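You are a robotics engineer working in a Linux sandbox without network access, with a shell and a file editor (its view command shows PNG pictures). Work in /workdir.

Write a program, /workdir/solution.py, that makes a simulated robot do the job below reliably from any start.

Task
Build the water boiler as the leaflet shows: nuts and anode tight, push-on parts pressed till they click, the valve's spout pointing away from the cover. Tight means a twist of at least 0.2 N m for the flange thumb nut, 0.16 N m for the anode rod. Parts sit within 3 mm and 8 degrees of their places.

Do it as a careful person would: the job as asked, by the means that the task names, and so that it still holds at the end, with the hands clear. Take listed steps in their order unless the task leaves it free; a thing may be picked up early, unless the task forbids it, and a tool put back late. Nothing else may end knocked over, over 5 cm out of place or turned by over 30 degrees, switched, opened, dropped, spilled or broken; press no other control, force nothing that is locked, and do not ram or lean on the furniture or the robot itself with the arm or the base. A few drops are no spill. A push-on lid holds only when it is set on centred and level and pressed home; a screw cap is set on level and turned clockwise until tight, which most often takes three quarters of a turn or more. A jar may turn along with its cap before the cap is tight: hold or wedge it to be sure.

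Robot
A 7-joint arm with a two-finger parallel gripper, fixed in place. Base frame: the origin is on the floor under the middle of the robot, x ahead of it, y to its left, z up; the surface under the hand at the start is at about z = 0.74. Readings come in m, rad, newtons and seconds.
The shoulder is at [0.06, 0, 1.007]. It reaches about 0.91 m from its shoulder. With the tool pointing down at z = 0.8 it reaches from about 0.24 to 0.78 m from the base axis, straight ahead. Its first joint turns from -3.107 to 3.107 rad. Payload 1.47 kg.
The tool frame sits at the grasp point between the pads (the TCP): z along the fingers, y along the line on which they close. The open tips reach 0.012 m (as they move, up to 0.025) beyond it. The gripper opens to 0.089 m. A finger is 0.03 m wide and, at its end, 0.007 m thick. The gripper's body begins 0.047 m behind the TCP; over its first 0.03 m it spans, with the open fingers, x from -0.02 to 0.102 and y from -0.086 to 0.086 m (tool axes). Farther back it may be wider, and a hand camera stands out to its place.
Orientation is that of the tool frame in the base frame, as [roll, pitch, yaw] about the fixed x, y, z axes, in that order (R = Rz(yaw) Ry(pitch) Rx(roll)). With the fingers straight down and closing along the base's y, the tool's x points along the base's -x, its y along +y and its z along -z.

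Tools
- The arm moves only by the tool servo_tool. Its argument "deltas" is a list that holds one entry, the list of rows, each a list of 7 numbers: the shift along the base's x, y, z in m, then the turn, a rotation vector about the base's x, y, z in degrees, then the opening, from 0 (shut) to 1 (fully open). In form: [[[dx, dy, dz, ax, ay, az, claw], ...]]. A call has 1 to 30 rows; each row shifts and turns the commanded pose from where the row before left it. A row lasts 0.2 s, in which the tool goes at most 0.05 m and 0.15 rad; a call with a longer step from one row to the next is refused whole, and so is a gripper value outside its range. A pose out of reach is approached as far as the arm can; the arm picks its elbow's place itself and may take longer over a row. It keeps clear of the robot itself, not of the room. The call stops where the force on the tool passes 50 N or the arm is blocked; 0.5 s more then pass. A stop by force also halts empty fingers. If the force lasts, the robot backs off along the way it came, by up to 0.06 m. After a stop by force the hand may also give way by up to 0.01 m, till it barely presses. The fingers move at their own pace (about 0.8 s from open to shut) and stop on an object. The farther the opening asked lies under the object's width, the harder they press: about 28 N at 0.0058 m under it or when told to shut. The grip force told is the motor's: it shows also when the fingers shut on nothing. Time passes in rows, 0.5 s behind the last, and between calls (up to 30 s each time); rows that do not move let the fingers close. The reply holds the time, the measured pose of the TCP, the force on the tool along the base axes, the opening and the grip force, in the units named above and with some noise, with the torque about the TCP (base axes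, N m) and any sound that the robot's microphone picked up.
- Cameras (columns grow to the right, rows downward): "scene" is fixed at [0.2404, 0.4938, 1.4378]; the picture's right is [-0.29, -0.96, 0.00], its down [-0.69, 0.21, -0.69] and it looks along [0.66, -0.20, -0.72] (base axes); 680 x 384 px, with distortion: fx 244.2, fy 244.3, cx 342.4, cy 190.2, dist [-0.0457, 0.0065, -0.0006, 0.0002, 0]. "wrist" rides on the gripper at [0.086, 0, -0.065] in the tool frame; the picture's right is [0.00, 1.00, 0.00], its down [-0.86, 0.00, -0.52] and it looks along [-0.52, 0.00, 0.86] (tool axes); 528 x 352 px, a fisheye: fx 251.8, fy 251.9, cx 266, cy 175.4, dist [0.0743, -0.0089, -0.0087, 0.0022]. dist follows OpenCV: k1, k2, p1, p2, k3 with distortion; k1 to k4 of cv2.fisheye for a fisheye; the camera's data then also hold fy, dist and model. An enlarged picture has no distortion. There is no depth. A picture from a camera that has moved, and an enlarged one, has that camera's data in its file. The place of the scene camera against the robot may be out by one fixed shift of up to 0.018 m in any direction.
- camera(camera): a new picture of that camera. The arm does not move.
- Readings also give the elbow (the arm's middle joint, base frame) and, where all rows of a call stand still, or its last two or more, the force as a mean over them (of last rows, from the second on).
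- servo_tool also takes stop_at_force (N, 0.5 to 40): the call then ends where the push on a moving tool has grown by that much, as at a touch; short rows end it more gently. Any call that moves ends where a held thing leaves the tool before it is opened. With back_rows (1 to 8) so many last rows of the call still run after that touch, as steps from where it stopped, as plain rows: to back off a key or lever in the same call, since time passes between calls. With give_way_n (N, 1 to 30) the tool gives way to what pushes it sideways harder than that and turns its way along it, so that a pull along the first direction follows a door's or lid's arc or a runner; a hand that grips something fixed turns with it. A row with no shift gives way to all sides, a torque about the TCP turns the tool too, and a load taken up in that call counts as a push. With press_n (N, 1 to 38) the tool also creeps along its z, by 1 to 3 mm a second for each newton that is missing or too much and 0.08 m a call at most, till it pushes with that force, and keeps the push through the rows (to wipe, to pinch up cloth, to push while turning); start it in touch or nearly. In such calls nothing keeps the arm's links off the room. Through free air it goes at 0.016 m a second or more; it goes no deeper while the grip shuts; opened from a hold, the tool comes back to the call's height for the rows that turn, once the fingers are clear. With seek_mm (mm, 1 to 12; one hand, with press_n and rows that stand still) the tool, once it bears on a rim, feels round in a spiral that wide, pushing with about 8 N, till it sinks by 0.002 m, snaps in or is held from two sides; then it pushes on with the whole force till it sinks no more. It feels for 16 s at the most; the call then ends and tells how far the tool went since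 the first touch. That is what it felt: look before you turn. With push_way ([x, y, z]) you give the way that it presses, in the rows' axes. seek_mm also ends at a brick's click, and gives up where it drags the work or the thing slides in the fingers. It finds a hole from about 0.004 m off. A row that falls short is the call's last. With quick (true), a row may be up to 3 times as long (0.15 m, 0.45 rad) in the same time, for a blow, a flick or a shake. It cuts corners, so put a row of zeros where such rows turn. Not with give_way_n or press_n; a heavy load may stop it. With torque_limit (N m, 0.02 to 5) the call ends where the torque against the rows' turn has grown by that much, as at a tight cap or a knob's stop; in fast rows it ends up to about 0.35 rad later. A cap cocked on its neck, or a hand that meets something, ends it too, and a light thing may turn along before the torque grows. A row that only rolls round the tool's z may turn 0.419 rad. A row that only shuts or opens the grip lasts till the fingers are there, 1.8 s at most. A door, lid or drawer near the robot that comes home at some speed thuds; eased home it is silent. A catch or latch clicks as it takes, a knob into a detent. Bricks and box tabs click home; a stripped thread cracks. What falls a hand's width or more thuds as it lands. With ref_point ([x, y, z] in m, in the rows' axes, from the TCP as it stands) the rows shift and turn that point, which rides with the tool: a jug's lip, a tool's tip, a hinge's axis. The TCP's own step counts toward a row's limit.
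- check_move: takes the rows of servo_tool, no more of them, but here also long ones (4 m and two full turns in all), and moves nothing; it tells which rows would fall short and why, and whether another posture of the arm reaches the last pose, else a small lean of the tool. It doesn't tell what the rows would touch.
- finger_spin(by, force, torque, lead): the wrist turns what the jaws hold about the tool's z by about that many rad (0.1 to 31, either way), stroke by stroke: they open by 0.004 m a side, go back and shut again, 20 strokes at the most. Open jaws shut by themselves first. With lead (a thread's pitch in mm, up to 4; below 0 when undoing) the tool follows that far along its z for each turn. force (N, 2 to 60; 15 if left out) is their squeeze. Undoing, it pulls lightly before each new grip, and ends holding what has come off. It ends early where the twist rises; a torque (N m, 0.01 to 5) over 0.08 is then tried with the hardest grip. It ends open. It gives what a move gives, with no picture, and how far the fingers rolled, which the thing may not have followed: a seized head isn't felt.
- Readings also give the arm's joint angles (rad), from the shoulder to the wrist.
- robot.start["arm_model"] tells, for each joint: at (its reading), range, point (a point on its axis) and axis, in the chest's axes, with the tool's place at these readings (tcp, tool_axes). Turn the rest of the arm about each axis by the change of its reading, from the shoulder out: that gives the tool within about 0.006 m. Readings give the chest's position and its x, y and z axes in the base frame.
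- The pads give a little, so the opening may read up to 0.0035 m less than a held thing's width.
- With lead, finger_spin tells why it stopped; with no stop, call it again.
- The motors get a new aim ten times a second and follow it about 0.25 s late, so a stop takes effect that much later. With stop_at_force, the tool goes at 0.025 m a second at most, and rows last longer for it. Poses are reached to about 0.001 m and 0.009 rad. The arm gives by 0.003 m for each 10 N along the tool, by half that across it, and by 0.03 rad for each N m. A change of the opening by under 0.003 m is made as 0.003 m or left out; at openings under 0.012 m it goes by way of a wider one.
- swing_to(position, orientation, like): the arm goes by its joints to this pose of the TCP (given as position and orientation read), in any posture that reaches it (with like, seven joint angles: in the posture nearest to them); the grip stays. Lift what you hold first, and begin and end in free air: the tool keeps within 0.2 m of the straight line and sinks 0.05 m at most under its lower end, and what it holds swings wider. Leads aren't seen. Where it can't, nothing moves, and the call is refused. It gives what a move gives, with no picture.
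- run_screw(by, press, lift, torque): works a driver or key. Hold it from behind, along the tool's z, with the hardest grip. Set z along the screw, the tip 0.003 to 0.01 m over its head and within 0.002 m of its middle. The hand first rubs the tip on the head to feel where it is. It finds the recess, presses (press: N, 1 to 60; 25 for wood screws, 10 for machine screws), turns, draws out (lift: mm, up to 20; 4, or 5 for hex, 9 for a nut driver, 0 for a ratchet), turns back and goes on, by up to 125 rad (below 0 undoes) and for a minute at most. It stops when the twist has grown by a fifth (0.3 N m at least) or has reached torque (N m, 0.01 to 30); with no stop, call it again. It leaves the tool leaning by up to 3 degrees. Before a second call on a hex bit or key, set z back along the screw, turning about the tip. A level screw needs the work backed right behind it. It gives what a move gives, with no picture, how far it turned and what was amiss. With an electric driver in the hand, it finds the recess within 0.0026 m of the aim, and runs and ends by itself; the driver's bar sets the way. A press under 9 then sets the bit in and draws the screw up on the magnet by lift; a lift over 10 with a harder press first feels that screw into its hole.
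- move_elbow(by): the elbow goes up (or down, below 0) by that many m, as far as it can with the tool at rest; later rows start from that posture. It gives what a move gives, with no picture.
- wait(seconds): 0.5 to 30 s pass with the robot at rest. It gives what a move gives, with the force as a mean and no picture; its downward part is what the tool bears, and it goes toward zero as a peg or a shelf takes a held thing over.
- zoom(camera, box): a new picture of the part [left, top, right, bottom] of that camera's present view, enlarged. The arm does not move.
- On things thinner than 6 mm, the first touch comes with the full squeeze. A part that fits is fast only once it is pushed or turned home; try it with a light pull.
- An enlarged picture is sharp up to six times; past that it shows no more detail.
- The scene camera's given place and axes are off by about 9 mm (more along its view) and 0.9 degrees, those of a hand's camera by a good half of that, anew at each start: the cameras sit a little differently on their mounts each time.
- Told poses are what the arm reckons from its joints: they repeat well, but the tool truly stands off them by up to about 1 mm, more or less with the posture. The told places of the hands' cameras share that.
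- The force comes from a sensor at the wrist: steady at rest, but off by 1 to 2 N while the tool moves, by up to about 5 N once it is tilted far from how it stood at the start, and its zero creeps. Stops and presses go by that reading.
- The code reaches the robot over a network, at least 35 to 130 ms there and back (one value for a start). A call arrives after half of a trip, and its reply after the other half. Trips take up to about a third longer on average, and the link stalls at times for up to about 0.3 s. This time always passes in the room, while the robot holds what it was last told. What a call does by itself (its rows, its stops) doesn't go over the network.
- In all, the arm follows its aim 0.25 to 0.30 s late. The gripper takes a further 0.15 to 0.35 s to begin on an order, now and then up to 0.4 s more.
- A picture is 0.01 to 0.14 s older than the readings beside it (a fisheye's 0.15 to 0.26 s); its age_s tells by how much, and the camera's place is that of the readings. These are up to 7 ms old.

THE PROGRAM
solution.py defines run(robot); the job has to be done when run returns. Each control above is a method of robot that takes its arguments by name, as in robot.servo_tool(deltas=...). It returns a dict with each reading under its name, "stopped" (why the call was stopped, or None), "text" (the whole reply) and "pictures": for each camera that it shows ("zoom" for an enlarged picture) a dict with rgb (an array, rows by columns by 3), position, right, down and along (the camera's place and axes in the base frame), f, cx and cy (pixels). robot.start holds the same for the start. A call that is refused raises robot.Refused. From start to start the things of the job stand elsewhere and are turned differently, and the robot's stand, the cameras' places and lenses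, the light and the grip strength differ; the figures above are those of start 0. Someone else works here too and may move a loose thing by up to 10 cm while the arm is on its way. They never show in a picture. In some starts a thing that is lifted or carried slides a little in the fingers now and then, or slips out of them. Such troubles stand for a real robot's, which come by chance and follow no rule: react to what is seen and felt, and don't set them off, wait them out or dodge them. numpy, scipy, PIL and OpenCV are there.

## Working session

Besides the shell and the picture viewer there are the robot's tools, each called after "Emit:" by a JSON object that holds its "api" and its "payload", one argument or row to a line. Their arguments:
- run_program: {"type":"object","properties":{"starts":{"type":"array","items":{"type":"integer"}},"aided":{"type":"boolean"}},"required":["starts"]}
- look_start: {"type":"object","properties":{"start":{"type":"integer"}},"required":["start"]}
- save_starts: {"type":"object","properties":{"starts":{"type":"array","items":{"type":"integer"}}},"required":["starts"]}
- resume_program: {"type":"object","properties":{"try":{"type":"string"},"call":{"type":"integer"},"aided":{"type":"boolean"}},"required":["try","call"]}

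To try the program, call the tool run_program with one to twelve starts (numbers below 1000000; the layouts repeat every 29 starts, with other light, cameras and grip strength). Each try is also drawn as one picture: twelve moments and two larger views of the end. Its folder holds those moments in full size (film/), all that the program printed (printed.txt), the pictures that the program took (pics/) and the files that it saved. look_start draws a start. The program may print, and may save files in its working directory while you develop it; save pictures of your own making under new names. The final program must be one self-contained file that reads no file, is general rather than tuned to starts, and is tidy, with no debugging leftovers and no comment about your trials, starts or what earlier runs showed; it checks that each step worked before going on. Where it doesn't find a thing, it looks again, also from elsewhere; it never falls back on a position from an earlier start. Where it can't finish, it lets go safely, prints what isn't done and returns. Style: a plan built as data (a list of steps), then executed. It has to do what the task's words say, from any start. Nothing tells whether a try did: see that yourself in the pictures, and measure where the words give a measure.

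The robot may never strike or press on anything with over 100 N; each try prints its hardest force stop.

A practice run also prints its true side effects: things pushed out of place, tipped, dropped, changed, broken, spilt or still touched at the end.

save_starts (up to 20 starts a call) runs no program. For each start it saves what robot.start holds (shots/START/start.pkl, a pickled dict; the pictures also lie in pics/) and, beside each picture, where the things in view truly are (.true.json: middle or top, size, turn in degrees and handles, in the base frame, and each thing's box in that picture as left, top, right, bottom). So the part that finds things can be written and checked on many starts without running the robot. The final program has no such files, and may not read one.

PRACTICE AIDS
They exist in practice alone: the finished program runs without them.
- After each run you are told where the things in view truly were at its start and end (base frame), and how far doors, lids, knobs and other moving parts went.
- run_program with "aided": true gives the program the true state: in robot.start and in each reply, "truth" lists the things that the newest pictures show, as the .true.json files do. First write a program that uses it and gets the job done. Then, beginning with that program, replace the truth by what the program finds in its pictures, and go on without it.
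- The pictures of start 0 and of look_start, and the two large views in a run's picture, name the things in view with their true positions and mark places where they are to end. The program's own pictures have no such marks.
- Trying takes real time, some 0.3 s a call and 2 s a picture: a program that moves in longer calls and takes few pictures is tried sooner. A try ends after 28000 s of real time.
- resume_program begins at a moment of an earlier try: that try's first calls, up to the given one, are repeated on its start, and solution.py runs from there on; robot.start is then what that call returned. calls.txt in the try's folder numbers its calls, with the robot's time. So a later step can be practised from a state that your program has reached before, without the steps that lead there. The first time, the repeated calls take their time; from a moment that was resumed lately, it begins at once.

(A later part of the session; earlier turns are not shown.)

View /workdir/v/a.png

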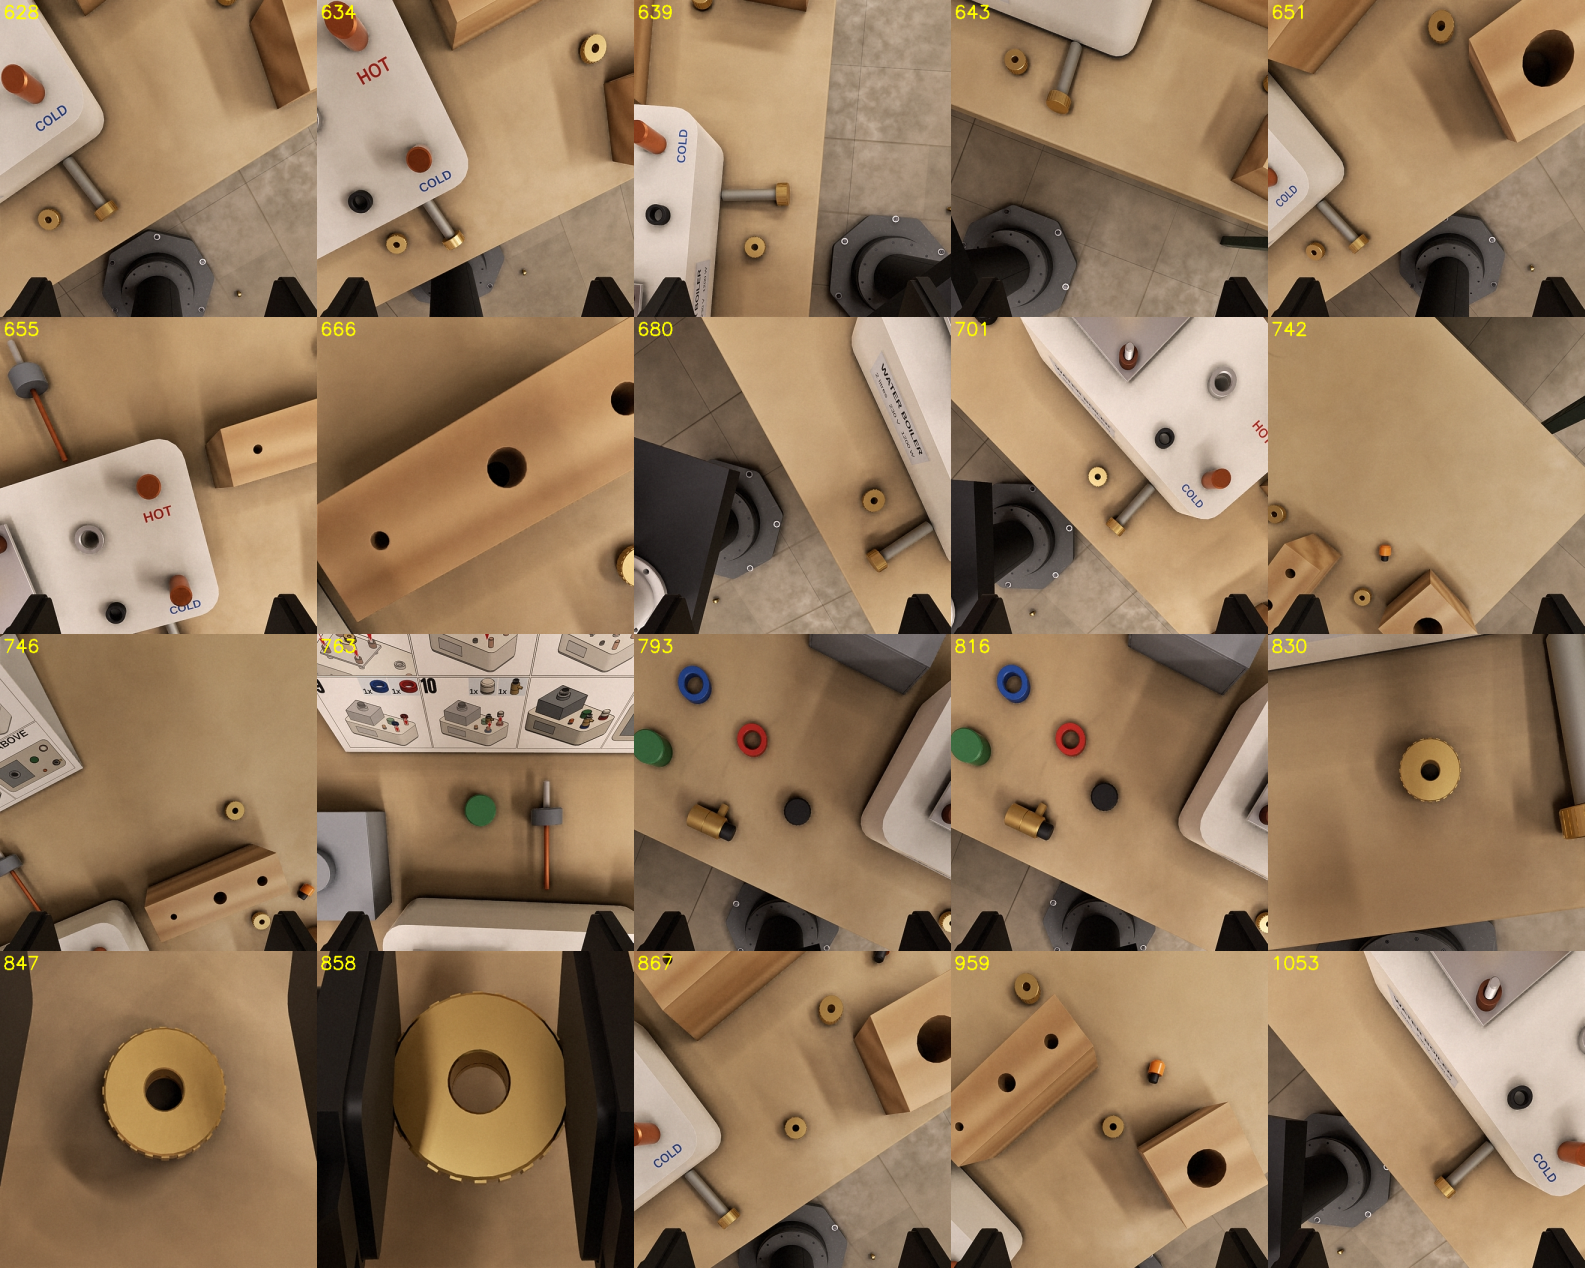

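```bash
cd /workdir && cat src/60_find.py; cat > ex/rep253b.py <<'E'
exec(open('dev.py').read())
d='keep/048_start253'; D=pickle.load(open('data/s253.pkl','rb'))
pc=lambda n,w=.0887:Picture(raw(pic(d,n)),NOM,D['mount'],w,D['tint'])
K=Kinematics(D['model']); sc=Scene(K.shoulder); sc.set_table(D['corners']); sc.things=[Thing(k,SHAPES[k],p,t) for k,p,t in D['things']]; sc.tank=sc.things[0]
(el,),(stand,)=sc.of_kind('element'),sc.of_kind('stand'); stand.pose,stand.trust=standing_at(*el.pose[:2,3],yaw=heading(el.pose[:3,0])),FAIR
for s in PLAN[:6]:
    t=max(sc.of_kind(s.part),key=lambda t:t.trust); sc.things.remove(t); sc.tank.shape=sc.tank.shape.joined(t.shape,s.pose(s.home))
sc.of_kind('nut')[0].trust=0
def rep(n): print(n,[(t.middle.round(3).tolist(),round(t.trust,2)) for t in sc.of_kind('nut')],[(t.kind,round(t.trust,2)) for t in sc.things if t.kind in('rack','stand')])
if __name__=='__main__' and len(sys.argv)>1:
  for ns in [[499],[543],[628],[634],[639],[643],[651],[655],[680],[685],[691],[697,701,705,709,714,717,720,725,729,733,739,742,746,750,754,758],[763],[793],[816],[867],[959],[1053]]:
    sc.refresh([pc(n) for n in ns]); rep(ns[0])
E
python3 ex/rep253b.py go
```

```text
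# ---------------------------------------------------------------- finding things

CELL, GRID_CORNER, GRID = 2 * MM, np.array([-0.6, -1.1]), np.array([950, 1150])


def cell_of(points):
    return np.clip(np.rint((points[..., :2] - GRID_CORNER) / CELL), 0, GRID - 1).astype(int)


def place_of(cells):
    return GRID_CORNER + CELL * np.asarray(cells)


def cells_inside(corners):
    return cv2.fillConvexPoly(np.zeros(GRID, np.uint8), np.int32(np.rint((corners - GRID_CORNER) / CELL))[:, ::-1].copy(), 1)


def distance_to_zero(cells):
    return cv2.distanceTransform(np.uint8(cells), cv2.DIST_L2, 5) * CELL


class TopView:
    """The table as seen from straight above, put together from several pictures."""

    def __init__(self, pictures):
        self.pictures = pictures
        self.unexplained = [np.full(p.likeness["table"].shape, 255, np.uint8) for p in pictures]
        for picture, mask in zip(pictures, self.unexplained):
            self.blank(picture, mask, hand_at(picture.width).shape, picture.tool)

    @staticmethod
    def blank(picture, mask, shape, pose):
        for skin in shape.skins:
            points = apply(pose, skin)
            points = points[(points - picture.eye) @ picture.camera[:3, 2] > 0.02]
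            if len(points):
                cv2.fillConvexPoly(mask, cv2.convexHull(np.int32(np.rint(picture.project(points) / 2))), 0)

    def explain(self, shape, pose):
        """Leaves the pixels of a known thing out of all later searches."""
        for picture, mask in zip(self.pictures, self.unexplained):
            self.blank(picture, mask, shape, pose)

    def layer(self, colour, z):
        """How like a colour the level plane at height z looks, by cells along x and y."""
        sums = np.zeros((*GRID, 2), np.float32)
        for picture, mask in zip(self.pictures, self.unexplained):
            rows, columns = picture.rgb.shape[:2]
            corners = picture.on_plane([(0, 0), (columns, 0), (0, rows), (columns, rows)], z)[:, :2]
            cells = cell_of(corners)
            low, size = cells.min(0), np.ptp(cells, axis=0)
            if size.min() > 0:
                plane = np.column_stack([(0, CELL, 0), (CELL, 0, 0), np.r_[place_of(low), z] - picture.eye])
                lens = np.array([[picture.f, 0, picture.centre[0]], [0, picture.f, picture.centre[1]], [0, 0, 2]])
                sums[low[0]:low[0] + size[0], low[1]:low[1] + size[1]] += cv2.warpPerspective(
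                    np.dstack([picture.likeness[colour] & mask, mask]), lens @ picture.camera[:3, :3].T @ plane,
                    (int(size[1]), int(size[0])), flags=cv2.INTER_LINEAR | cv2.WARP_INVERSE_MAP)
        return sums[..., 0] / np.maximum(sums[..., 1], 255)

    def guesses(self, thing, rest, area, count):
        """The likeliest poses in the area of a thing that lies in some way, each with its score."""
        patches, anchor, yaws = pattern(thing.shape, rest)
        size = thing.shape.reach / CELL
        stride = max(1, int(size / 20))
        layers = [self.layer(patch.colour, TABLE_Z + patch.height) for patch in patches]
        likely = (cv2.blur(layers[0], (2 * stride + 1,) * 2) * area)[::stride, ::stride]
        cells = np.argwhere(likely > 0.2)
        cells = cells[np.argsort(-likely[tuple(cells.T)])[:30000]] * stride
        index = cells @ [GRID[1], 1]

        def score(index, yaw, every):
            product = 1.0
            for layer, patch in zip(layers, patches):
                steps = np.rint(patch.probes[::every] @ turn(z=yaw)[:2, :2].T / CELL).astype(int) @ [GRID[1], 1]
                shown = layer.take(index[:, None] + steps, mode="clip") @ patch.signs[::every] * every
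                product = product * np.maximum(0.95 * shown + 0.05, 0.02) ** patch.weight
            return product

        scores = np.zeros((len(cells), len(yaws)))
        for k, yaw in enumerate(yaws):
            best = np.argsort(-score(index, yaw, 6))[:10000 // len(yaws)]
            scores[best, k] = score(index[best], yaw, 1)
        if thing.kind == "leaflet":
            scores *= np.abs(wrap(yaws - heading(place_of(cells).T)[:, None])) < 40 * DEG
        found = []
        while len(found) < count and scores.size and scores.max() > 0.12:
            best, k = np.unravel_index(scores.argmax(), scores.shape)
            found.append((scores[best, k], standing_at(*place_of(cells[best]), yaw=yaws[k]) @ anchor))
            near = norm(cells - cells[best]) < max(0.6 * size, 8)
            scores[np.ix_(near, np.abs(wrap(yaws - yaws[k])) < 2)] = 0
        return found


@dataclass
class Patch:
    """An area of one colour. Probes with a sign below zero lie just outside it, where the colour should end."""
    colour: str
    height: float
    probes: np.ndarray
    signs: np.ndarray
    weight: float


@functools.lru_cache(maxsize=None)
def pattern(shape, rest):
    """A lying thing from above: its patches, its pose at them, and the turns that are worth trying."""
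    pose = resting(shape, rest)
    axis, step = np.linspace(*(1.15 * shape.reach + 10 * MM) * np.array([-1, 1]), 121, retstep=True)
    flat = np.stack(np.meshgrid(axis, axis, indexing="ij"), -1).reshape(-1, 2)
    heights, which = shape.from_above(pose, flat)
    colours = np.array([s.colour for s in shape.solids] + [""])[which]
    bands = np.rint((heights - np.median(heights[which >= 0])) / 0.04)

    def depth(mask):
        return ndimage.distance_transform_edt(mask.reshape(121, 121)).ravel() * step

    def telling(mask):
        return np.sqrt(mask.sum()) * (0.1 if colours[mask][0] == "wood" else 1)

    masks = [(colours == c) & (bands == b) for c, b in sorted(set(zip(colours, bands))) if c]
    masks = [mask for mask in masks if mask.sum() * step ** 2 > 30 * MM ** 2 and heights[mask].mean() < 0.14]
    masks.sort(key=telling, reverse=True)
    deepest = flat[depth(masks[0]) > 0.8 * depth(masks[0]).max()]
    centre = deepest[norm(deepest - deepest.mean(0)).argmin()]
    chance, patches = np.random.default_rng(0), []
    for mask in masks:
        colour, weight = colours[mask][0], telling(mask) / sum(map(telling, masks))
        round_it = (depth(~mask) > 2 * MM) & (depth(~mask) < 6 * MM + 0.1 * shape.reach) & (colours != colour) & (colour != "table")
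        probes = np.vstack([chance.choice(flat[m], 60) for m in (mask, round_it) if m.any()]) - centre
        patches.append(Patch(colour, heights[mask].mean(), probes, np.repeat([1, -0.8], 60)[:len(probes)] / 60, weight))
    turned = rest[0] % 180 or shape is SHAPES["valve"] or any(isinstance(s, Block) for s in shape.solids)
    yaws = np.linspace(0, 2 * np.pi, int(np.clip(shape.reach / MM, 20, 72)) if turned else 1, endpoint=False)
    return patches, shift(*-centre) @ pose, yaws


def table_tint(pictures):
    """The yellowness and redness of the commonest warm colour in the pictures."""
    tones = np.concatenate([p.tones[::4, ::4, 1:].reshape(-1, 2) for p in pictures])
    counts, bins, _ = np.histogram2d(*tones.T, 100, [[-0.2, 0.8]] * 2, weights=np.clip(tones.sum(1), 0, 1) ** 3)
    peak = np.unravel_index(ndimage.gaussian_filter(counts, 1.5).argmax(), counts.shape)
    return np.float32([0, *(bins[list(peak)] + 0.005)])


def table_outline(view):
    """The corners of the table top."""
    bare = np.uint8(cv2.blur(view.layer("table", TABLE_Z), (5, 5)) > 0.6)
    bare = cv2.morphologyEx(bare, cv2.MORPH_OPEN, np.ones((15, 15), np.uint8))
    _, labels, stats, _ = cv2.connectedComponentsWithStats(cv2.dilate(bare, np.ones((31, 31), np.uint8)))
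    if len(stats) < 2:
        raise Trouble("the table was not seen")
    cells = np.argwhere((labels == 1 + stats[1:, cv2.CC_STAT_AREA].argmax()) & (bare > 0))
    return place_of(cv2.boxPoints(cv2.minAreaRect(np.int32(cells))))


def lying_frame(pose):
    """Level axes, with x along the heading of the pose's axis."""
    return turn(z=heading(pose[:3, 2]))


def measure(pictures, thing, pose, others, slack):
    """Fits a thing at rest, which may be slack mm from the pose; returns its pose and how sure that is."""
    shape = thing.shape
    skin = apply(pose, shape.skin[::len(shape.skin) // 60 + 1])
    others = [(s, p) for s, p in others if norm(apply(p, s.middle) - skin.mean(0)) < s.reach + shape.reach + 0.12]
    shown = sorted(((p.sees(skin, others).mean(), k) for k, p in enumerate(pictures)), reverse=True)
    pictures = [pictures[k] for share, k in shown[:3] if share > max(0.15, 0.6 * shown[0][0])]
    if not pictures:
        return pose, 0.0
    lies, swing = abs(pose[2, 2]) < 0.95, min(slack * MM / shape.reach / DEG, 12)
    if thing.kind == "stand":                  # its colour is too like the table's to tell how it is turned
        swing = 28
    elif thing.kind == "valve" and not lies:   # the spout's edges are easily mistaken for those of its shadow
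        swing = 0
    rise = 3 if thing.kind == "element" else 1.5 if lies and thing.kind in RODS else 0.7
    pose, share = fit_shape(pictures, shape, pose, (slack, slack, rise, 0, 3 * lies, swing), lying_frame(pose), others)
    return pose, trust_from(share, colour_match(pictures, shape, pose, others))


499 [([0.685, 0.117, 0.747], np.float64(0.9)), ([0.658, 0.089, 0.747], np.float64(0.94)), ([0.351, 0.236, 0.747], np.float64(0.74)), ([0.798, 0.209, 0.747], np.float64(0.69))] [('rack', np.float64(0.66)), ('stand', 0.48)]
543 [([0.559, 0.122, 0.747], np.float64(0.89)), ([0.658, 0.088, 0.747], np.float64(0.94)), ([0.351, 0.236, 0.747], np.float64(0.74)), ([0.798, 0.209, 0.747], np.float64(0.69))] [('rack', np.float64(0.66)), ('stand', 0.48)]
628 [([0.559, 0.122, 0.747], 0.0), ([0.658, 0.088, 0.747], np.float64(0.94)), ([0.352, 0.236, 0.747], np.float64(0.74)), ([0.798, 0.209, 0.747], np.float64(0.69))] [('rack', np.float64(0.66)), ('stand', 0.48)]
634 [([0.559, 0.122, 0.747], 0.0), ([0.657, 0.088, 0.747], np.float64(0.94)), ([0.351, 0.237, 0.747], np.float64(0.74)), ([0.798, 0.209, 0.747], np.float64(0.69))] [('rack', np.float64(0.66)), ('stand', 0.48)]
639 [([0.559, 0.122, 0.747], 0.0), ([0.657, 0.088, 0.747], np.float64(0.94)), ([0.35, 0.236, 0.747], np.float64(0.74)), ([0.798, 0.209, 0.747], np.float64(0.69))] [('rack', np.float64(0.66)), ('stand', 0.48)]
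643 [([0.559, 0.122, 0.747], 0.0), ([0.657, 0.088, 0.747], np.float64(0.94)), ([0.353, 0.236, 0.747], np.float64(0.74)), ([0.798, 0.209, 0.747], np.float64(0.69))] [('rack', np.float64(0.66)), ('stand', 0.48)]
651 [([0.559, 0.122, 0.747], 0.0), ([0.658, 0.088, 0.747], np.float64(0.94)), ([0.352, 0.237, 0.747], np.float64(0.74)), ([0.798, 0.209, 0.747], np.float64(0.69))] [('rack', np.float64(0.66)), ('stand', 0.48)]
655 [([0.559, 0.122, 0.747], 0.0), ([0.658, 0.088, 0.747], np.float64(0.94)), ([0.352, 0.237, 0.747], np.float64(0.74)), ([0.798, 0.209, 0.747], np.float64(0.69))] [('rack', np.float64(0.66)), ('stand', 0.48)]
680 [([0.559, 0.122, 0.747], 0.0), ([0.658, 0.088, 0.747], np.float64(0.94)), ([0.351, 0.235, 0.747], np.float64(0.74)), ([0.798, 0.209, 0.747], np.float64(0.69))] [('rack', np.float64(0.66)), ('stand', 0.48)]
685 [([0.559, 0.122, 0.747], 0.0), ([0.658, 0.088, 0.747], np.float64(0.94)), ([0.351, 0.235, 0.747], np.float64(0.74)), ([0.798, 0.209, 0.747], np.float64(0.69))] [('rack', np.float64(0.66)), ('stand', 0.48)]
691 [([0.559, 0.122, 0.747], 0.0), ([0.659, 0.089, 0.747], np.float64(0.94)), ([0.351, 0.235, 0.747], np.float64(0.74)), ([0.798, 0.209, 0.747], np.float64(0.69))] [('rack', np.float64(0.66)), ('stand', 0.48)]
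697 [([0.559, 0.122, 0.747], 0.0), ([0.659, 0.09, 0.748], np.float64(0.94)), ([0.351, 0.236, 0.747], np.float64(0.74)), ([0.797, 0.209, 0.748], np.float64(0.69))] [('rack', np.float64(0.66)), ('stand', 0.48)]
763 [([0.559, 0.122, 0.747], 0.0), ([0.659, 0.09, 0.748], np.float64(0.94)), ([0.351, 0.236, 0.747], np.float64(0.74)), ([0.797, 0.209, 0.748], np.float64(0.69))] [('rack', np.float64(0.66)), ('stand', 0.48)]
793 [([0.337, 0.233, 0.753], np.float64(0.56)), ([0.659, 0.09, 0.748], np.float64(0.94)), ([0.351, 0.236, 0.747], np.float64(0.74)), ([0.797, 0.209, 0.748], np.float64(0.69))] [('rack', np.float64(0.66)), ('stand', 0.48)]
816 [([0.337, 0.233, 0.753], np.float64(0.56)), ([0.659, 0.09, 0.748], np.float64(0.94)), ([0.351, 0.236, 0.747], np.float64(0.74)), ([0.797, 0.209, 0.748], np.float64(0.69))] [('rack', np.float64(0.66)), ('stand', 0.48)]
867 [([0.337, 0.233, 0.753], np.float64(0.56)), ([0.658, 0.088, 0.748], np.float64(0.94)), ([0.351, 0.236, 0.747], np.float64(0.74)), ([0.797, 0.209, 0.748], np.float64(0.69))] [('rack', np.float64(0.66)), ('stand', 0.48)]
959 [([0.337, 0.233, 0.753], np.float64(0.56)), ([0.658, 0.089, 0.748], np.float64(0.94)), ([0.351, 0.236, 0.747], np.float64(0.74)), ([0.798, 0.208, 0.748], np.float64(0.69))] [('rack', np.float64(0.66)), ('stand', 0.48)]
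1053 [([0.337, 0.233, 0.753], 0.0), ([0.658, 0.089, 0.748], np.float64(0.94)), ([0.351, 0.236, 0.747], 0.0), ([0.798, 0.208, 0.748], np.float64(0.69))] [('rack', np.float64(0.66)), ('stand', 0.48)]
```

View /workdir/keep/048_start260/film.png

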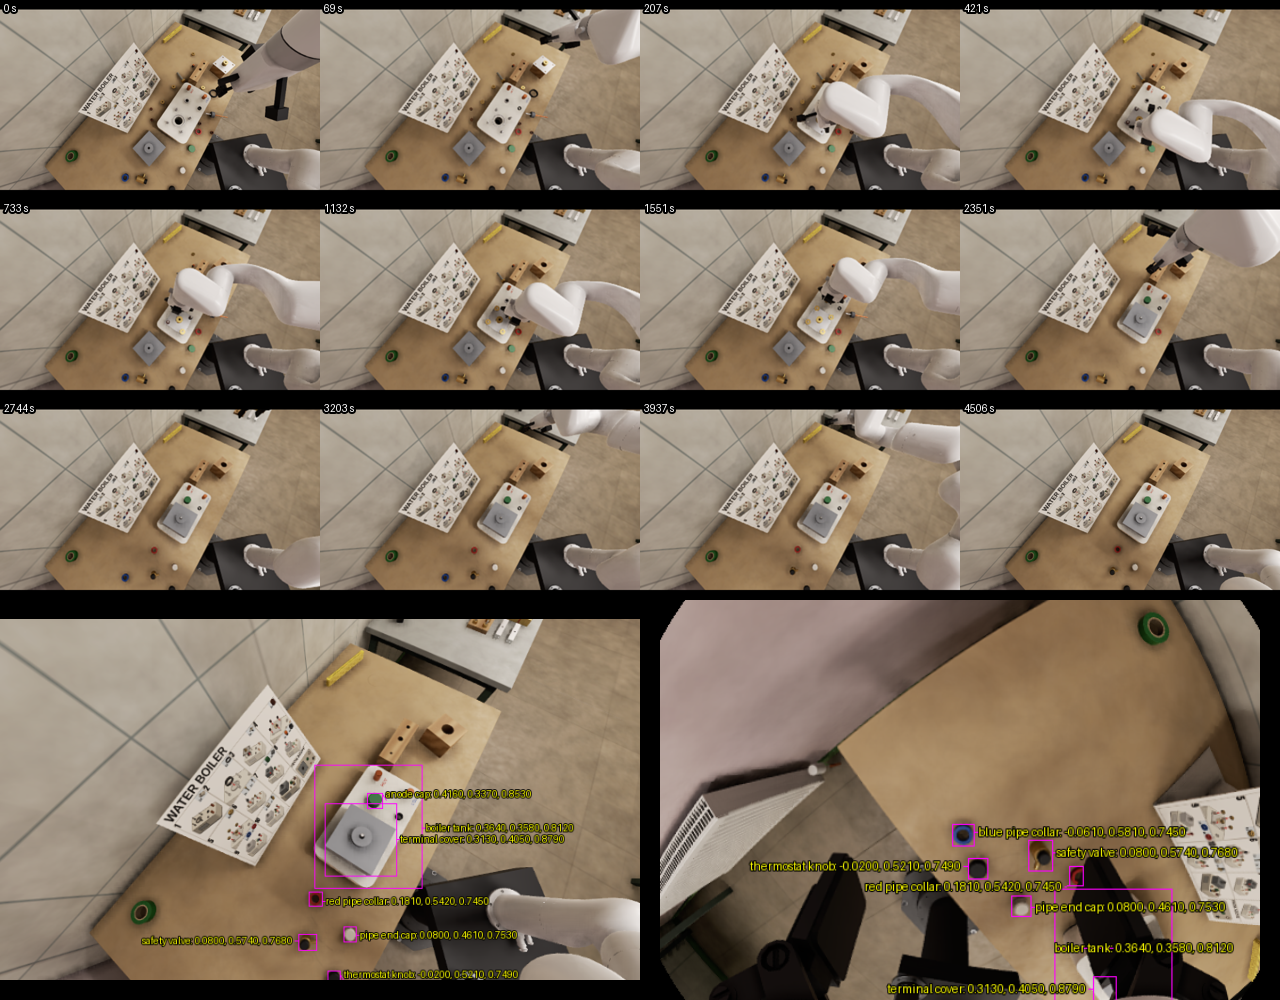

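```bash
cd /workdir && python3 ex/rep253.py keep/048_start260 760 900; awk '$1>=800 && $1<=850' keep/048_start260/calls.txt | tr '\n' ';'
```

```text
[[-0.3192  0.6873]
 [ 0.7451 -0.301 ]
 [ 1.2362  0.2279]
 [ 0.1718  1.2161]]
tank [0.364 0.358 0.813] 0.86 0.223
leaflet [0.499 0.633 0.876] 0.91 0.204
cover [0.2   0.582 0.779] 0.87 0.274
element [0.641 0.018 0.792] 0.94 0.162
rack [0.615 0.201 0.786] 0.83 0.277
stand None 0.0 None
thermostat [0.318 0.152 0.757] 0.81 0.042
blue collar [0.064 0.735 0.746] 0.9 0.247
red collar [0.242 0.286 0.746] 0.9 0.088
anode cap [0.157 0.351 0.754] 0.84 0.077
anode [0.626 0.316 0.75 ] 0.86 0.349
valve [0.05  0.641 0.752] 0.84 0.216
gasket [0.469 0.117 0.746] 0.93 0.119
knob [-0.026  0.495  0.749] 0.93 0.059
pipe cap [0.059 0.423 0.754] 0.85 0.064
lamp [0.709 0.2   0.749] 0.87 0.339
bush [0.287 0.265 0.746] 0.88 0.102
bush [0.224 0.207 0.746] 0.85 0.019
bush [0.425 0.551 0.746] 0.84 0.314
bush [0.355 0.555 0.746] 0.75 0.357
nut [0.46  0.472 0.747] 0.86 0.347
nut [0.557 0.379 0.747] 0.82 0.348
nut [0.52  0.18  0.747] 0.81 0.198
nut [0.818 0.172 0.747] 0.73 0.268
764 1682.4 565 [0.418 0.011 0.904] [-0.  0. -1.]
769 1689.5 565 [0.568 0.044 0.904] [-0.  0. -1.]
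773 1693.4 588 [0.421 0.086 0.956] [ 0.31  0.08 -0.95]
778 1698.3 566 [0.536 0.193 0.904] [-0. -0. -1.]
783 1705.4 566 [0.386 0.161 0.904] [ 0. -0. -1.]
787 1716.5 497 [0.456 0.065 0.831] [ 0.38  0.66 -0.64]
797 1737.0 278 [0.322 0.415 1.011] [-0.45 -0.46 -0.77]
798 1737.1 348 [0.322 0.415 1.011] [-0.45 -0.46 -0.77]
824 1782.9 366 [0.314 0.405 0.968] [-0.  0. -1.]
825 1783.5 443 [0.314 0.405 0.968] [-0.  0. -1.]
829 1790.3 446 [0.201 0.312 1.01 ] [-0.22  0.23 -0.95]
833 1795.3 1331 [0.157 0.35  0.833] [-0.  0. -1.]
842 1810.9 702 [0.416 0.337 0.919] [-0.  0. -1.]
843 1811.0 237 [0.416 0.337 0.919] [-0.  0. -1.]
855 1826.3 222 [0.415 0.336 0.915] [ 0.01 -0.   -1.  ]
856 1826.9 818 [0.415 0.336 0.915] [ 0.01 -0.   -1.  ]
860 1835.0 446 [0.19  0.524 1.011] [ 0.07  0.31 -0.95]
864 1842.2 319 [0.2   0.581 0.89 ] [-0. -0. -1.]
873 1856.0 206 [0.312 0.406 1.042] [-0.01 -0.   -1.  ]
874 1856.1 574 [0.312 0.406 1.042] [-0.01 -0.   -1.  ]
892 1880.5 359 [0.312 0.405 0.966] [ 0.   -0.01 -1.  ]
893 1881.2 227 [0.312 0.405 0.966] [ 0.   -0.01 -1.  ]
899 1889.4 446 [0.654 0.18  1.011] [ 0.3   0.09 -0.95]
800 1740.4 s servo_tool;801 1741.4 s servo_tool;802 1755.2 s servo_tool;803 1756.3 s servo_tool;804 1757.5 s servo_tool;805 1759.3 s servo_tool;806 1760.7 s servo_tool;807 1761.6 s servo_tool;808 1763.5 s servo_tool;809 1764.3 s servo_tool;810 1765.3 s servo_tool;811 1768.1 s servo_tool;812 1769.3 s servo_tool;813 1770.5 s servo_tool;814 1771.7 s servo_tool;815 1772.9 s servo_tool;816 1774.1 s servo_tool;817 1775.3 s servo_tool;818 1776.5 s servo_tool;819 1777.7 s servo_tool;820 1778.9 s servo_tool;821 1780.1 s servo_tool;822 1781.5 s servo_tool;823 1782.9 s servo_tool;824 1782.9 s zoom;825 1783.5 s zoom;826 1785.1 s servo_tool;827 1789.4 s servo_tool;828 1790.2 s servo_tool;829 1790.3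 s zoom;830 1793.4 s servo_tool;831 1794.2 s servo_tool;832 1795.2 s servo_tool;833 1795.3 s zoom;834 1796.2 s servo_tool;835 1799.0 s servo_tool;836 1800.8 s servo_tool;837 1801.6 s servo_tool;838 1802.8 s servo_tool;839 1804.2 s servo_tool;840 1809.8 s servo_tool;841 1810.8 s servo_tool;842 1810.9 s zoom;843 1811.0 s zoom;844 1813.0 s servo_tool;845 1815.2 s servo_tool;846 1816.4 s servo_tool;847 1817.5 s servo_tool;848 1818.8 s servo_tool;849 1819.9 s servo_tool;850 1821.1 s servo_tool;
```

```bash
cd /workdir && cat tr.sh lg.sh trc.py; ls keep | sed 's/_start.*//' | sort | uniq -c
```

```text
#!/bin/bash
for d in $(ls -d runs/$1_start* | sort -V); do echo "${d#*start}: $(grep -E '^(Not done|The boiler is)' $d/log.txt | cut -c1-50)"; grep -E "^TROUBLE|CRASH|REFUSED|thud|crack|passed 50|over 50|blocked|left the tool|leant|heard: pop" $d/log.txt | sed -e "s/ t [0-9.]* p \[[^]]*\]//" -e "s/ tq \[[^]]*\]//" -e "s/'g', //g" -e "s/'//g" -e "s/build, persist, //; s/persist, //; s/<lambda>, //; s/; the commanded.*//; s/servo_tool//" | cut -c1-170 | awk '{k=$0; sub(/\[[0-9]+\]/,"",k); if(k==p){c++} else {if(c)print "     x" c+1; c=0; print "  " $0}; p=k} END{if(c)print "     x" c+1}' | head -${2:-12}; done
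#!/bin/bash
# lg.sh RUN START [from-regex] [to-regex]
sed -e "s/ t [0-9.]* p \[[^]]*\]//" -e "s/ tq \[[^]]*\]//" -e "s/: the force on the tool changed by as much.*/ touch/" -e "s/; the commanded pos.*//" -e "s/np.float64//g" -e "s/, 'push_way': \[0, 0, -1\]//" -e "s/servo_tool/sv/" -e "s/  */ /g" -e "s/the tool went since the first touch/went/" runs/$1_start$2/log.txt | sed -n "/${3:-.}/,/${4:-XXXX}/p" | cut -c1-230
exec(open('dev.py').read())
run,s,a,b=sys.argv[1:5]
D=pickle.load(open(f'keep/{run}_start{s}/rec.pkl','rb'))
for n,t,p,q,f,w,ff in D['trace']:
    if int(a)<=n<=int(b): print(n,round(t),p[:3,3].round(3),p[:3,2].round(2),q.round(2),f,w,ff)
     12 019
      4 020
      4 022
     12 023
      8 026
     12 027
     12 028
     12 032
     12 035
      5 038
      1 040
     12 041
     12 042
      1 045
      1 046
     12 047
     12 048
```

```bash
cd /workdir && python3 ex/rep253.py keep/048_start260 895 1000 | tail -n +29; awk '$1>=897 && $1<=935' keep/048_start260/calls.txt | tr '\n' ';'
```

```text
899 1889.4 446 [0.654 0.18  1.011] [ 0.3   0.09 -0.95]
903 1897.3 1444 [0.71  0.204 0.833] [-0.03 -0.1  -0.99]
913 1913.8 1394 [ 0.642 -0.121  0.799] [-0.08  0.04 -1.  ]
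922 1925.5 446 [ 0.582 -0.112  1.01 ] [ 0.3  -0.07 -0.95]
926 1932.0 679 [ 0.613 -0.139  0.814] [-0. -0. -1.]
929 1936.3 679 [ 0.66  -0.153  0.814] [-0. -0. -1.]
933 1940.6 906 [ 0.586 -0.113  0.89 ] [ 0.31 -0.06 -0.95]
937 1944.4 910 [ 0.705 -0.086  0.854] [-0. -0. -1.]
940 1949.1 912 [ 0.608 -0.061  0.854] [-0. -0. -1.]
943 1956.7 1331 [ 0.632 -0.141  0.827] [ 0.47  0.73 -0.5 ]
956 1976.5 446 [0.503 0.102 1.011] [ 0.31  0.07 -0.95]
962 1982.3 446 [0.568 0.202 1.022] [ 0.19 -0.08 -0.98]
967 1987.4 446 [0.403 0.16  1.005] [ 0.47 -0.01 -0.88]
971 1991.9 446 [0.439 0.005 1.004] [ 0.42  0.21 -0.88]
976 1996.9 446 [0.605 0.044 1.022] [ 0.13  0.16 -0.98]
980 2001.2 446 [0.623 0.278 1.01 ] [ 0.28  0.14 -0.95]
985 2006.7 446 [0.326 0.197 1.011] [ 0.25  0.19 -0.95]
988 2010.6 446 [ 0.385 -0.061  1.01 ] [ 0.31 -0.05 -0.95]
993 2016.0 446 [0.687 0.    1.01 ] [ 0.31  0.   -0.95]
998 2022.0 446 [ 0.412 -0.065  1.07 ] [ 0.17  0.27 -0.95]
897 1888.6 s swing_to;898 1889.4 s servo_tool;899 1889.4 s zoom;900 1894.5 s servo_tool;901 1895.5 s servo_tool;902 1897.3 s servo_tool;903 1897.3 s zoom;904 1898.4 s servo_tool;905 1901.2 s servo_tool;906 1903.2 s servo_tool;907 1904.0 s servo_tool;908 1905.2 s servo_tool;909 1906.8 s servo_tool;910 1912.0 s servo_tool;911 1912.8 s servo_tool;912 1913.8 s servo_tool;913 1913.8 s zoom;914 1916.2 s servo_tool;915 1917.6 s servo_tool;916 1918.8 s servo_tool;917 1920.2 s servo_tool;918 1921.7 s servo_tool;919 1923.9 s servo_tool;920 1924.7 s servo_tool;921 1925.5 s servo_tool;922 1925.5 s zoom;923 1930.3 s servo_tool;924 1931.1 s servo_tool;925 1931.9 s servo_tool;926 1932.0 s zoom;927 1935.4 s servo_tool;928 1936.2 s servo_tool;929 1936.3 s zoom;930 1937.2 s servo_tool;931 1939.7 s servo_tool;932 1940.5 s servo_tool;933 1940.6 s zoom;934 1942.8 s servo_tool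;935 1943.6 s servo_tool;
```

```bash
cd /workdir && python3 show.py keep/048_start260 5 0.6 899 903 913 922 933 943 956 962 971 988 && echo ok;  awk '$1>=940 && $1<=956' keep/048_start260/calls.txt | tr '\n' ';'
```

```text
ok
940 1949.1 s zoom;941 1955.7 s servo_tool;942 1956.7 s servo_tool;943 1956.7 s zoom;944 1957.6 s servo_tool;945 1960.2 s servo_tool;946 1961.4 s servo_tool;947 1962.2 s servo_tool;948 1963.4 s servo_tool;949 1964.5 s servo_tool;950 1968.3 s servo_tool;951 1970.7 s servo_tool;952 1973.6 s servo_tool;953 1974.9 s move_elbow;954 1975.7 s servo_tool;955 1976.5 s servo_tool;956 1976.5 s zoom;
```

View /workdir/v/a.png

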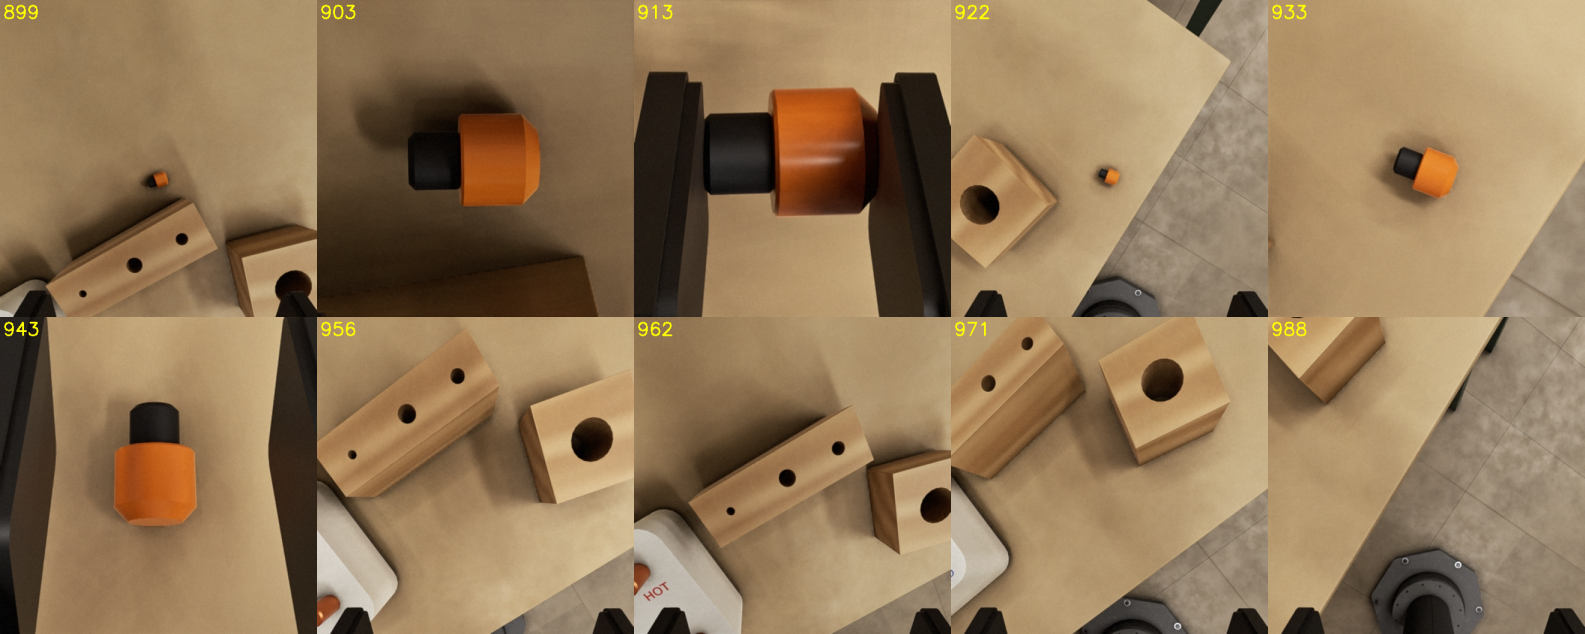

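```bash
cd /workdir && cat > ex/slips.py <<'E'
exec(open('dev.py').read())
import re
rows=[]; carries=0; spots=[]; nruns=0; per=[]
for d in sorted(glob.glob('keep/0*_start*')):
    if not os.path.exists(d+'/rec.pkl') or d[5:8] not in('027','028','032','035','041','047'): continue
    D=pickle.load(open(d+'/rec.pkl','rb')); L=open(d+'/log.txt').read().splitlines(); nruns+=1
    sc=Scene(D['shoulder']); sc.set_table(D['corners']); tr={t[0]:t for t in D['trace']}
    last=None; c0=carries; r0=len(rows)
    for i,l in enumerate(L):
        m=re.match(r' take\[(\d+)\] (.*) at \[([^\]]*)\]',l)
        if m: last=m; carries+=1
        m=re.match(r'TROUBLE\[(\d+)\] the (.*) is not in the fingers',l)
        if m:
            n,kind=int(m[1]),m[2]; 
            while n not in tr: n-=1
            p=tr[n][2][:3,3]; f=None
            for l2 in L[i:]:
                m2=re.match(r' take\[(\d+)\] '+kind+r' at \[([^\]]*)\] tilt (\d+)',l2)
                if m2: f=np.array(m2[2].split(),float); tl=int(m2[3]); break
                if l2.startswith('==='): break
            n0=int(last[1])+4
            while n0 not in tr: n0+=1
            p0=np.array(last[3].split(),float)
            rows.append((d[5:],kind,p,f))
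            print(d[5:].replace('start',''),f'{kind:12s} dn {n-n0:3d} dt {tr[n][1]-tr[n0][1]:5.1f} way {norm((p-p0)[:2]):.2f} h {p[2]-.74:.3f} inl {sc.inland[tuple(cell_of(p))]:.2f}', '' if f is None else f'went {norm((f-p)[:2]):.3f} z {f[2]-.74:.2f} tilt {tl}')
    per.append((carries-c0,len(rows)-r0))
print(nruns,carries,len(rows)); print(per)
E
python3 ex/slips.py | cut -c1-400
```

```text
027_116 red collar   dn   4 dt   7.4 way 0.00 h 0.036 inl 0.07 went 0.002 z 0.01 tilt 0
027_125 nut          dn   5 dt   7.5 way 0.00 h 0.072 inl 0.33 went 0.047 z 0.01 tilt 90
027_125 nut          dn   5 dt   7.4 way 0.00 h 0.072 inl 0.14 went 0.012 z 0.01 tilt 0
027_125 anode        dn   6 dt   8.5 way 0.02 h 0.146 inl 0.21 went 0.029 z 0.01 tilt 84
027_126 element      dn   6 dt  12.8 way 0.33 h 0.191 inl 0.31 went 0.135 z 0.04 tilt 59
027_127 anode        dn   8 dt   9.9 way 0.08 h 0.093 inl 0.31 went 0.056 z 0.01 tilt 85
027_130 nut          dn   5 dt   7.2 way 0.00 h 0.113 inl 0.04 went 0.057 z 0.01 tilt 180
027_134 anode cap    dn   6 dt   8.1 way 0.05 h 0.135 inl 0.23 went 0.123 z 0.01 tilt 180
027_136 nut          dn   7 dt   8.7 way 0.00 h 0.118 inl 0.30 went 0.052 z 0.01 tilt 180
027_136 nut          dn   6 dt  14.5 way 0.02 h 0.127 inl 0.12 went 0.046 z 0.01 tilt 180
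027_136 thermostat   dn   5 dt   7.3 way 0.03 h 0.105 inl 0.31 went 0.023 z 0.02 tilt 90
027_136 lamp         dn   5 dt   7.3 way 0.00 h 0.079 inl 0.20 went 0.045 z 0.01 tilt 88
027_140 anode        dn   6 dt   9.2 way 0.04 h 0.130 inl 0.15 went 0.021 z 0.01 tilt 85
028_147 bush         dn   6 dt   9.7 way 0.13 h 0.140 inl 0.23 went 0.021 z 0.01 tilt 0
028_147 bush         dn   5 dt   7.7 way 0.00 h 0.129 inl 0.21 went 0.006 z 0.01 tilt 0
028_147 nut          dn   9 dt  11.0 way 0.00 h 0.074 inl 0.03 went 0.009 z 0.01 tilt 0
028_149 thermostat   dn   5 dt   7.8 way 0.04 h 0.081 inl 0.06 went 0.043 z 0.02 tilt 90
028_153 nut          dn   5 dt   8.1 way 0.00 h 0.136 inl 0.19 went 0.018 z 0.01 tilt 89
028_153 nut          dn   5 dt   7.9 way 0.00 h 0.071 inl 0.09 went 0.052 z 0.01 tilt 180
028_153 lamp         dn  10 dt  14.0 way 0.20 h 0.137 inl 0.20 went 0.065 z 0.01 tilt 90
032_184 nut          dn   6 dt   8.8 way 0.04 h 0.128 inl 0.21 went 0.030 z 0.01 tilt 89
032_200 bush         dn   6 dt   9.5 way 0.11 h 0.107 inl 0.25 went 0.054 z 0.01 tilt 0
032_200 nut          dn   5 dt   8.3 way 0.00 h 0.072 inl 0.33 went 0.062 z 0.01 tilt 180
032_200 valve        dn   5 dt   8.4 way 0.03 h 0.081 inl 0.11 went 0.048 z 0.01 tilt 90
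032_202 lamp         dn   5 dt   7.5 way 0.02 h 0.075 inl 0.15 went 0.008 z 0.01 tilt 180
032_202 valve        dn   6 dt   9.6 way 0.06 h 0.081 inl 0.26 went 0.145 z 0.01 tilt 90
032_202 valve        dn   6 dt  13.3 way 0.24 h 0.083 inl 0.17 went 0.022 z 0.01 tilt 90
035_203 bush         dn   6 dt   9.8 way 0.05 h 0.184 inl 0.28 went 0.022 z 0.01 tilt 0
035_203 knob         dn   9 dt  15.0 way 0.29 h 0.205 inl 0.31 went 0.029 z 0.01 tilt 0
035_210 gasket       dn   6 dt   9.6 way 0.13 h 0.137 inl 0.36 went 0.025 z 0.02 tilt 34
035_210 gasket       dn   4 dt   6.2 way 0.01 h 0.051 inl 0.35 went 0.023 z 0.02 tilt 24
035_210 gasket       dn   5 dt   7.2 way 0.01 h 0.108 inl 0.35 went 0.016 z 0.02 tilt 24
035_210 gasket       dn   5 dt   7.4 way 0.01 h 0.115 inl 0.35 went 0.004 z 0.02 tilt 24
035_210 gasket       dn   5 dt   7.2 way 0.01 h 0.118 inl 0.36 
035_211 bush         dn   6 dt   8.9 way 0.09 h 0.072 inl 0.13 went 0.054 z 0.01 tilt 0
035_211 nut          dn   4 dt   7.6 way 0.00 h 0.039 inl 0.12 went 0.003 z 0.01 tilt 0
035_211 nut          dn   5 dt   8.2 way 0.00 h 0.117 inl 0.18 went 0.008 z 0.01 tilt 0
035_212 gasket       dn   6 dt   9.5 way 0.07 h 0.148 inl 0.15 went 0.037 z 0.01 tilt 0
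035_212 nut          dn  10 dt  12.8 way 0.06 h 0.144 inl 0.13 went 0.049 z 0.01 tilt 91
035_212 nut          dn   8 dt  13.4 way 0.25 h 0.157 inl 0.28 went 0.039 z 0.11 tilt 0
035_212 anode        dn   6 dt  10.0 way 0.09 h 0.124 inl 0.21 went 0.052 z 0.01 tilt 84
035_212 cover        dn   6 dt   9.8 way 0.05 h 0.227 inl 0.33 went 0.027 z 0.04 tilt 0
035_212 blue collar  dn  10 dt  13.4 way 0.11 h 0.184 inl 0.13 went 0.028 z 0.01 tilt 0
035_215 element      dn   5 dt   8.2 way 0.00 h 0.192 inl 0.10 went 0.002 z 0.05 tilt 0
041_219 cover        dn   6 dt   9.0 way 0.05 h 0.203 inl 0.35 went 0.033 z 0.04 tilt 0
041_219 lamp         dn   6 dt  14.2 way 0.21 h 0.121 inl 0.33 went 0.014 z 0.01 tilt 88
041_219 valve        dn  10 dt  17.2 way 0.15 h 0.093 inl 0.15 went 0.024 z 0.03 tilt 0
041_222 bush         dn   5 dt   7.6 way 0.00 h 0.081 inl 0.30 went 0.009 z 0.01 tilt 0
041_222 thermostat   dn   5 dt   8.1 way 0.03 h 0.095 inl 0.09 went 0.029 z 0.02 tilt 90
041_222 knob         dn   6 dt   9.2 way 0.10 h 0.121 inl 0.23 went 0.047 z 0.01 tilt 180
041_222 valve        dn   5 dt   8.1 way 0.01 h 0.092 inl 0.11 went 0.055 z 0.01 tilt 90
041_225 lamp         dn   6 dt  10.4 way 0.15 h 0.074 inl 0.15 went 0.019 z 0.01 tilt 0
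041_226 gasket       dn   5 dt   8.0 way 0.00 h 0.078 inl 0.31 went 0.004 z 0.01 tilt 0
041_226 element      dn   5 dt   8.1 way 0.00 h 0.193 inl 0.16 went 0.001 z 0.05 tilt 0
041_226 element      dn   6 dt   9.9 way 0.08 h 0.207 inl 0.22 went 0.049 z 0.12 tilt 0
041_226 cover        dn   5 dt   8.5 way 0.00 h 0.178 inl 0.32 went 0.006 z 0.04 tilt 0
041_226 valve        dn   6 dt  12.3 way 0.08 h 0.087 inl 0.17 went 0.120 z 0.01 tilt 90
041_228 bush         dn   5 dt   7.5 way 0.00 h 0.139 inl 0.35 went 0.001 z 0.01 tilt 89
041_228 bush         dn   6 dt  13.3 way 0.49 h 0.180 inl 0.32 went 0.028 z 0.01 tilt 0
047_241 anode        dn   6 dt  12.8 way 0.33 h 0.095 inl 0.09 went 0.048 z 0.01 tilt 85
047_241 pipe cap     dn   6 dt  11.2 way 0.25 h 0.077 inl 0.32 went 0.090 z 0.02 tilt 0
047_241 valve        dn   8 dt   9.7 way 0.04 h 0.080 inl 0.16 went 0.028 z 0.01 tilt 90
047_243 element      dn   5 dt   8.5 way 0.00 h 0.192 inl 0.10 went 0.005 z 0.05 tilt 0
047_243 nut          dn   6 dt   9.9 way 0.06 h 0.073 inl 0.12 went 0.075 z 0.01 tilt 180
047_243 nut          dn   6 dt   9.2 way 0.02 h 0.105 inl 0.06 went 0.013 z 0.01 tilt 180
047_244 nut          dn  11 dt  13.8 way 0.00 h 0.135 inl 0.09 went 0.051 z 0.01 tilt 180
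047_263 knob         dn   6 dt  10.2 way 0.15 h 0.074 inl 0.17 went 0.050 z 0.01 tilt 0
72 1816 67
[(23, 1), (25, 0), (29, 3), (22, 1), (27, 1), (23, 0), (25, 0), (27, 1), (29, 1), (32, 4), (23, 0), (26, 1), (26, 0), (28, 3), (26, 0), (29, 1), (24, 0), (24, 0), (29, 3), (25, 0), (7, 0), (25, 0), (24, 0), (23, 0), (28, 1), (25, 0), (24, 0), (24, 0), (25, 0), (25, 0), (26, 0), (24, 0), (27, 0), (31, 3), (24, 0), (29, 3), (24, 2), (27, 0), (24, 0), (25, 0), (27, 0), (24, 0), (19, 0), (5, 5), (26, 
```

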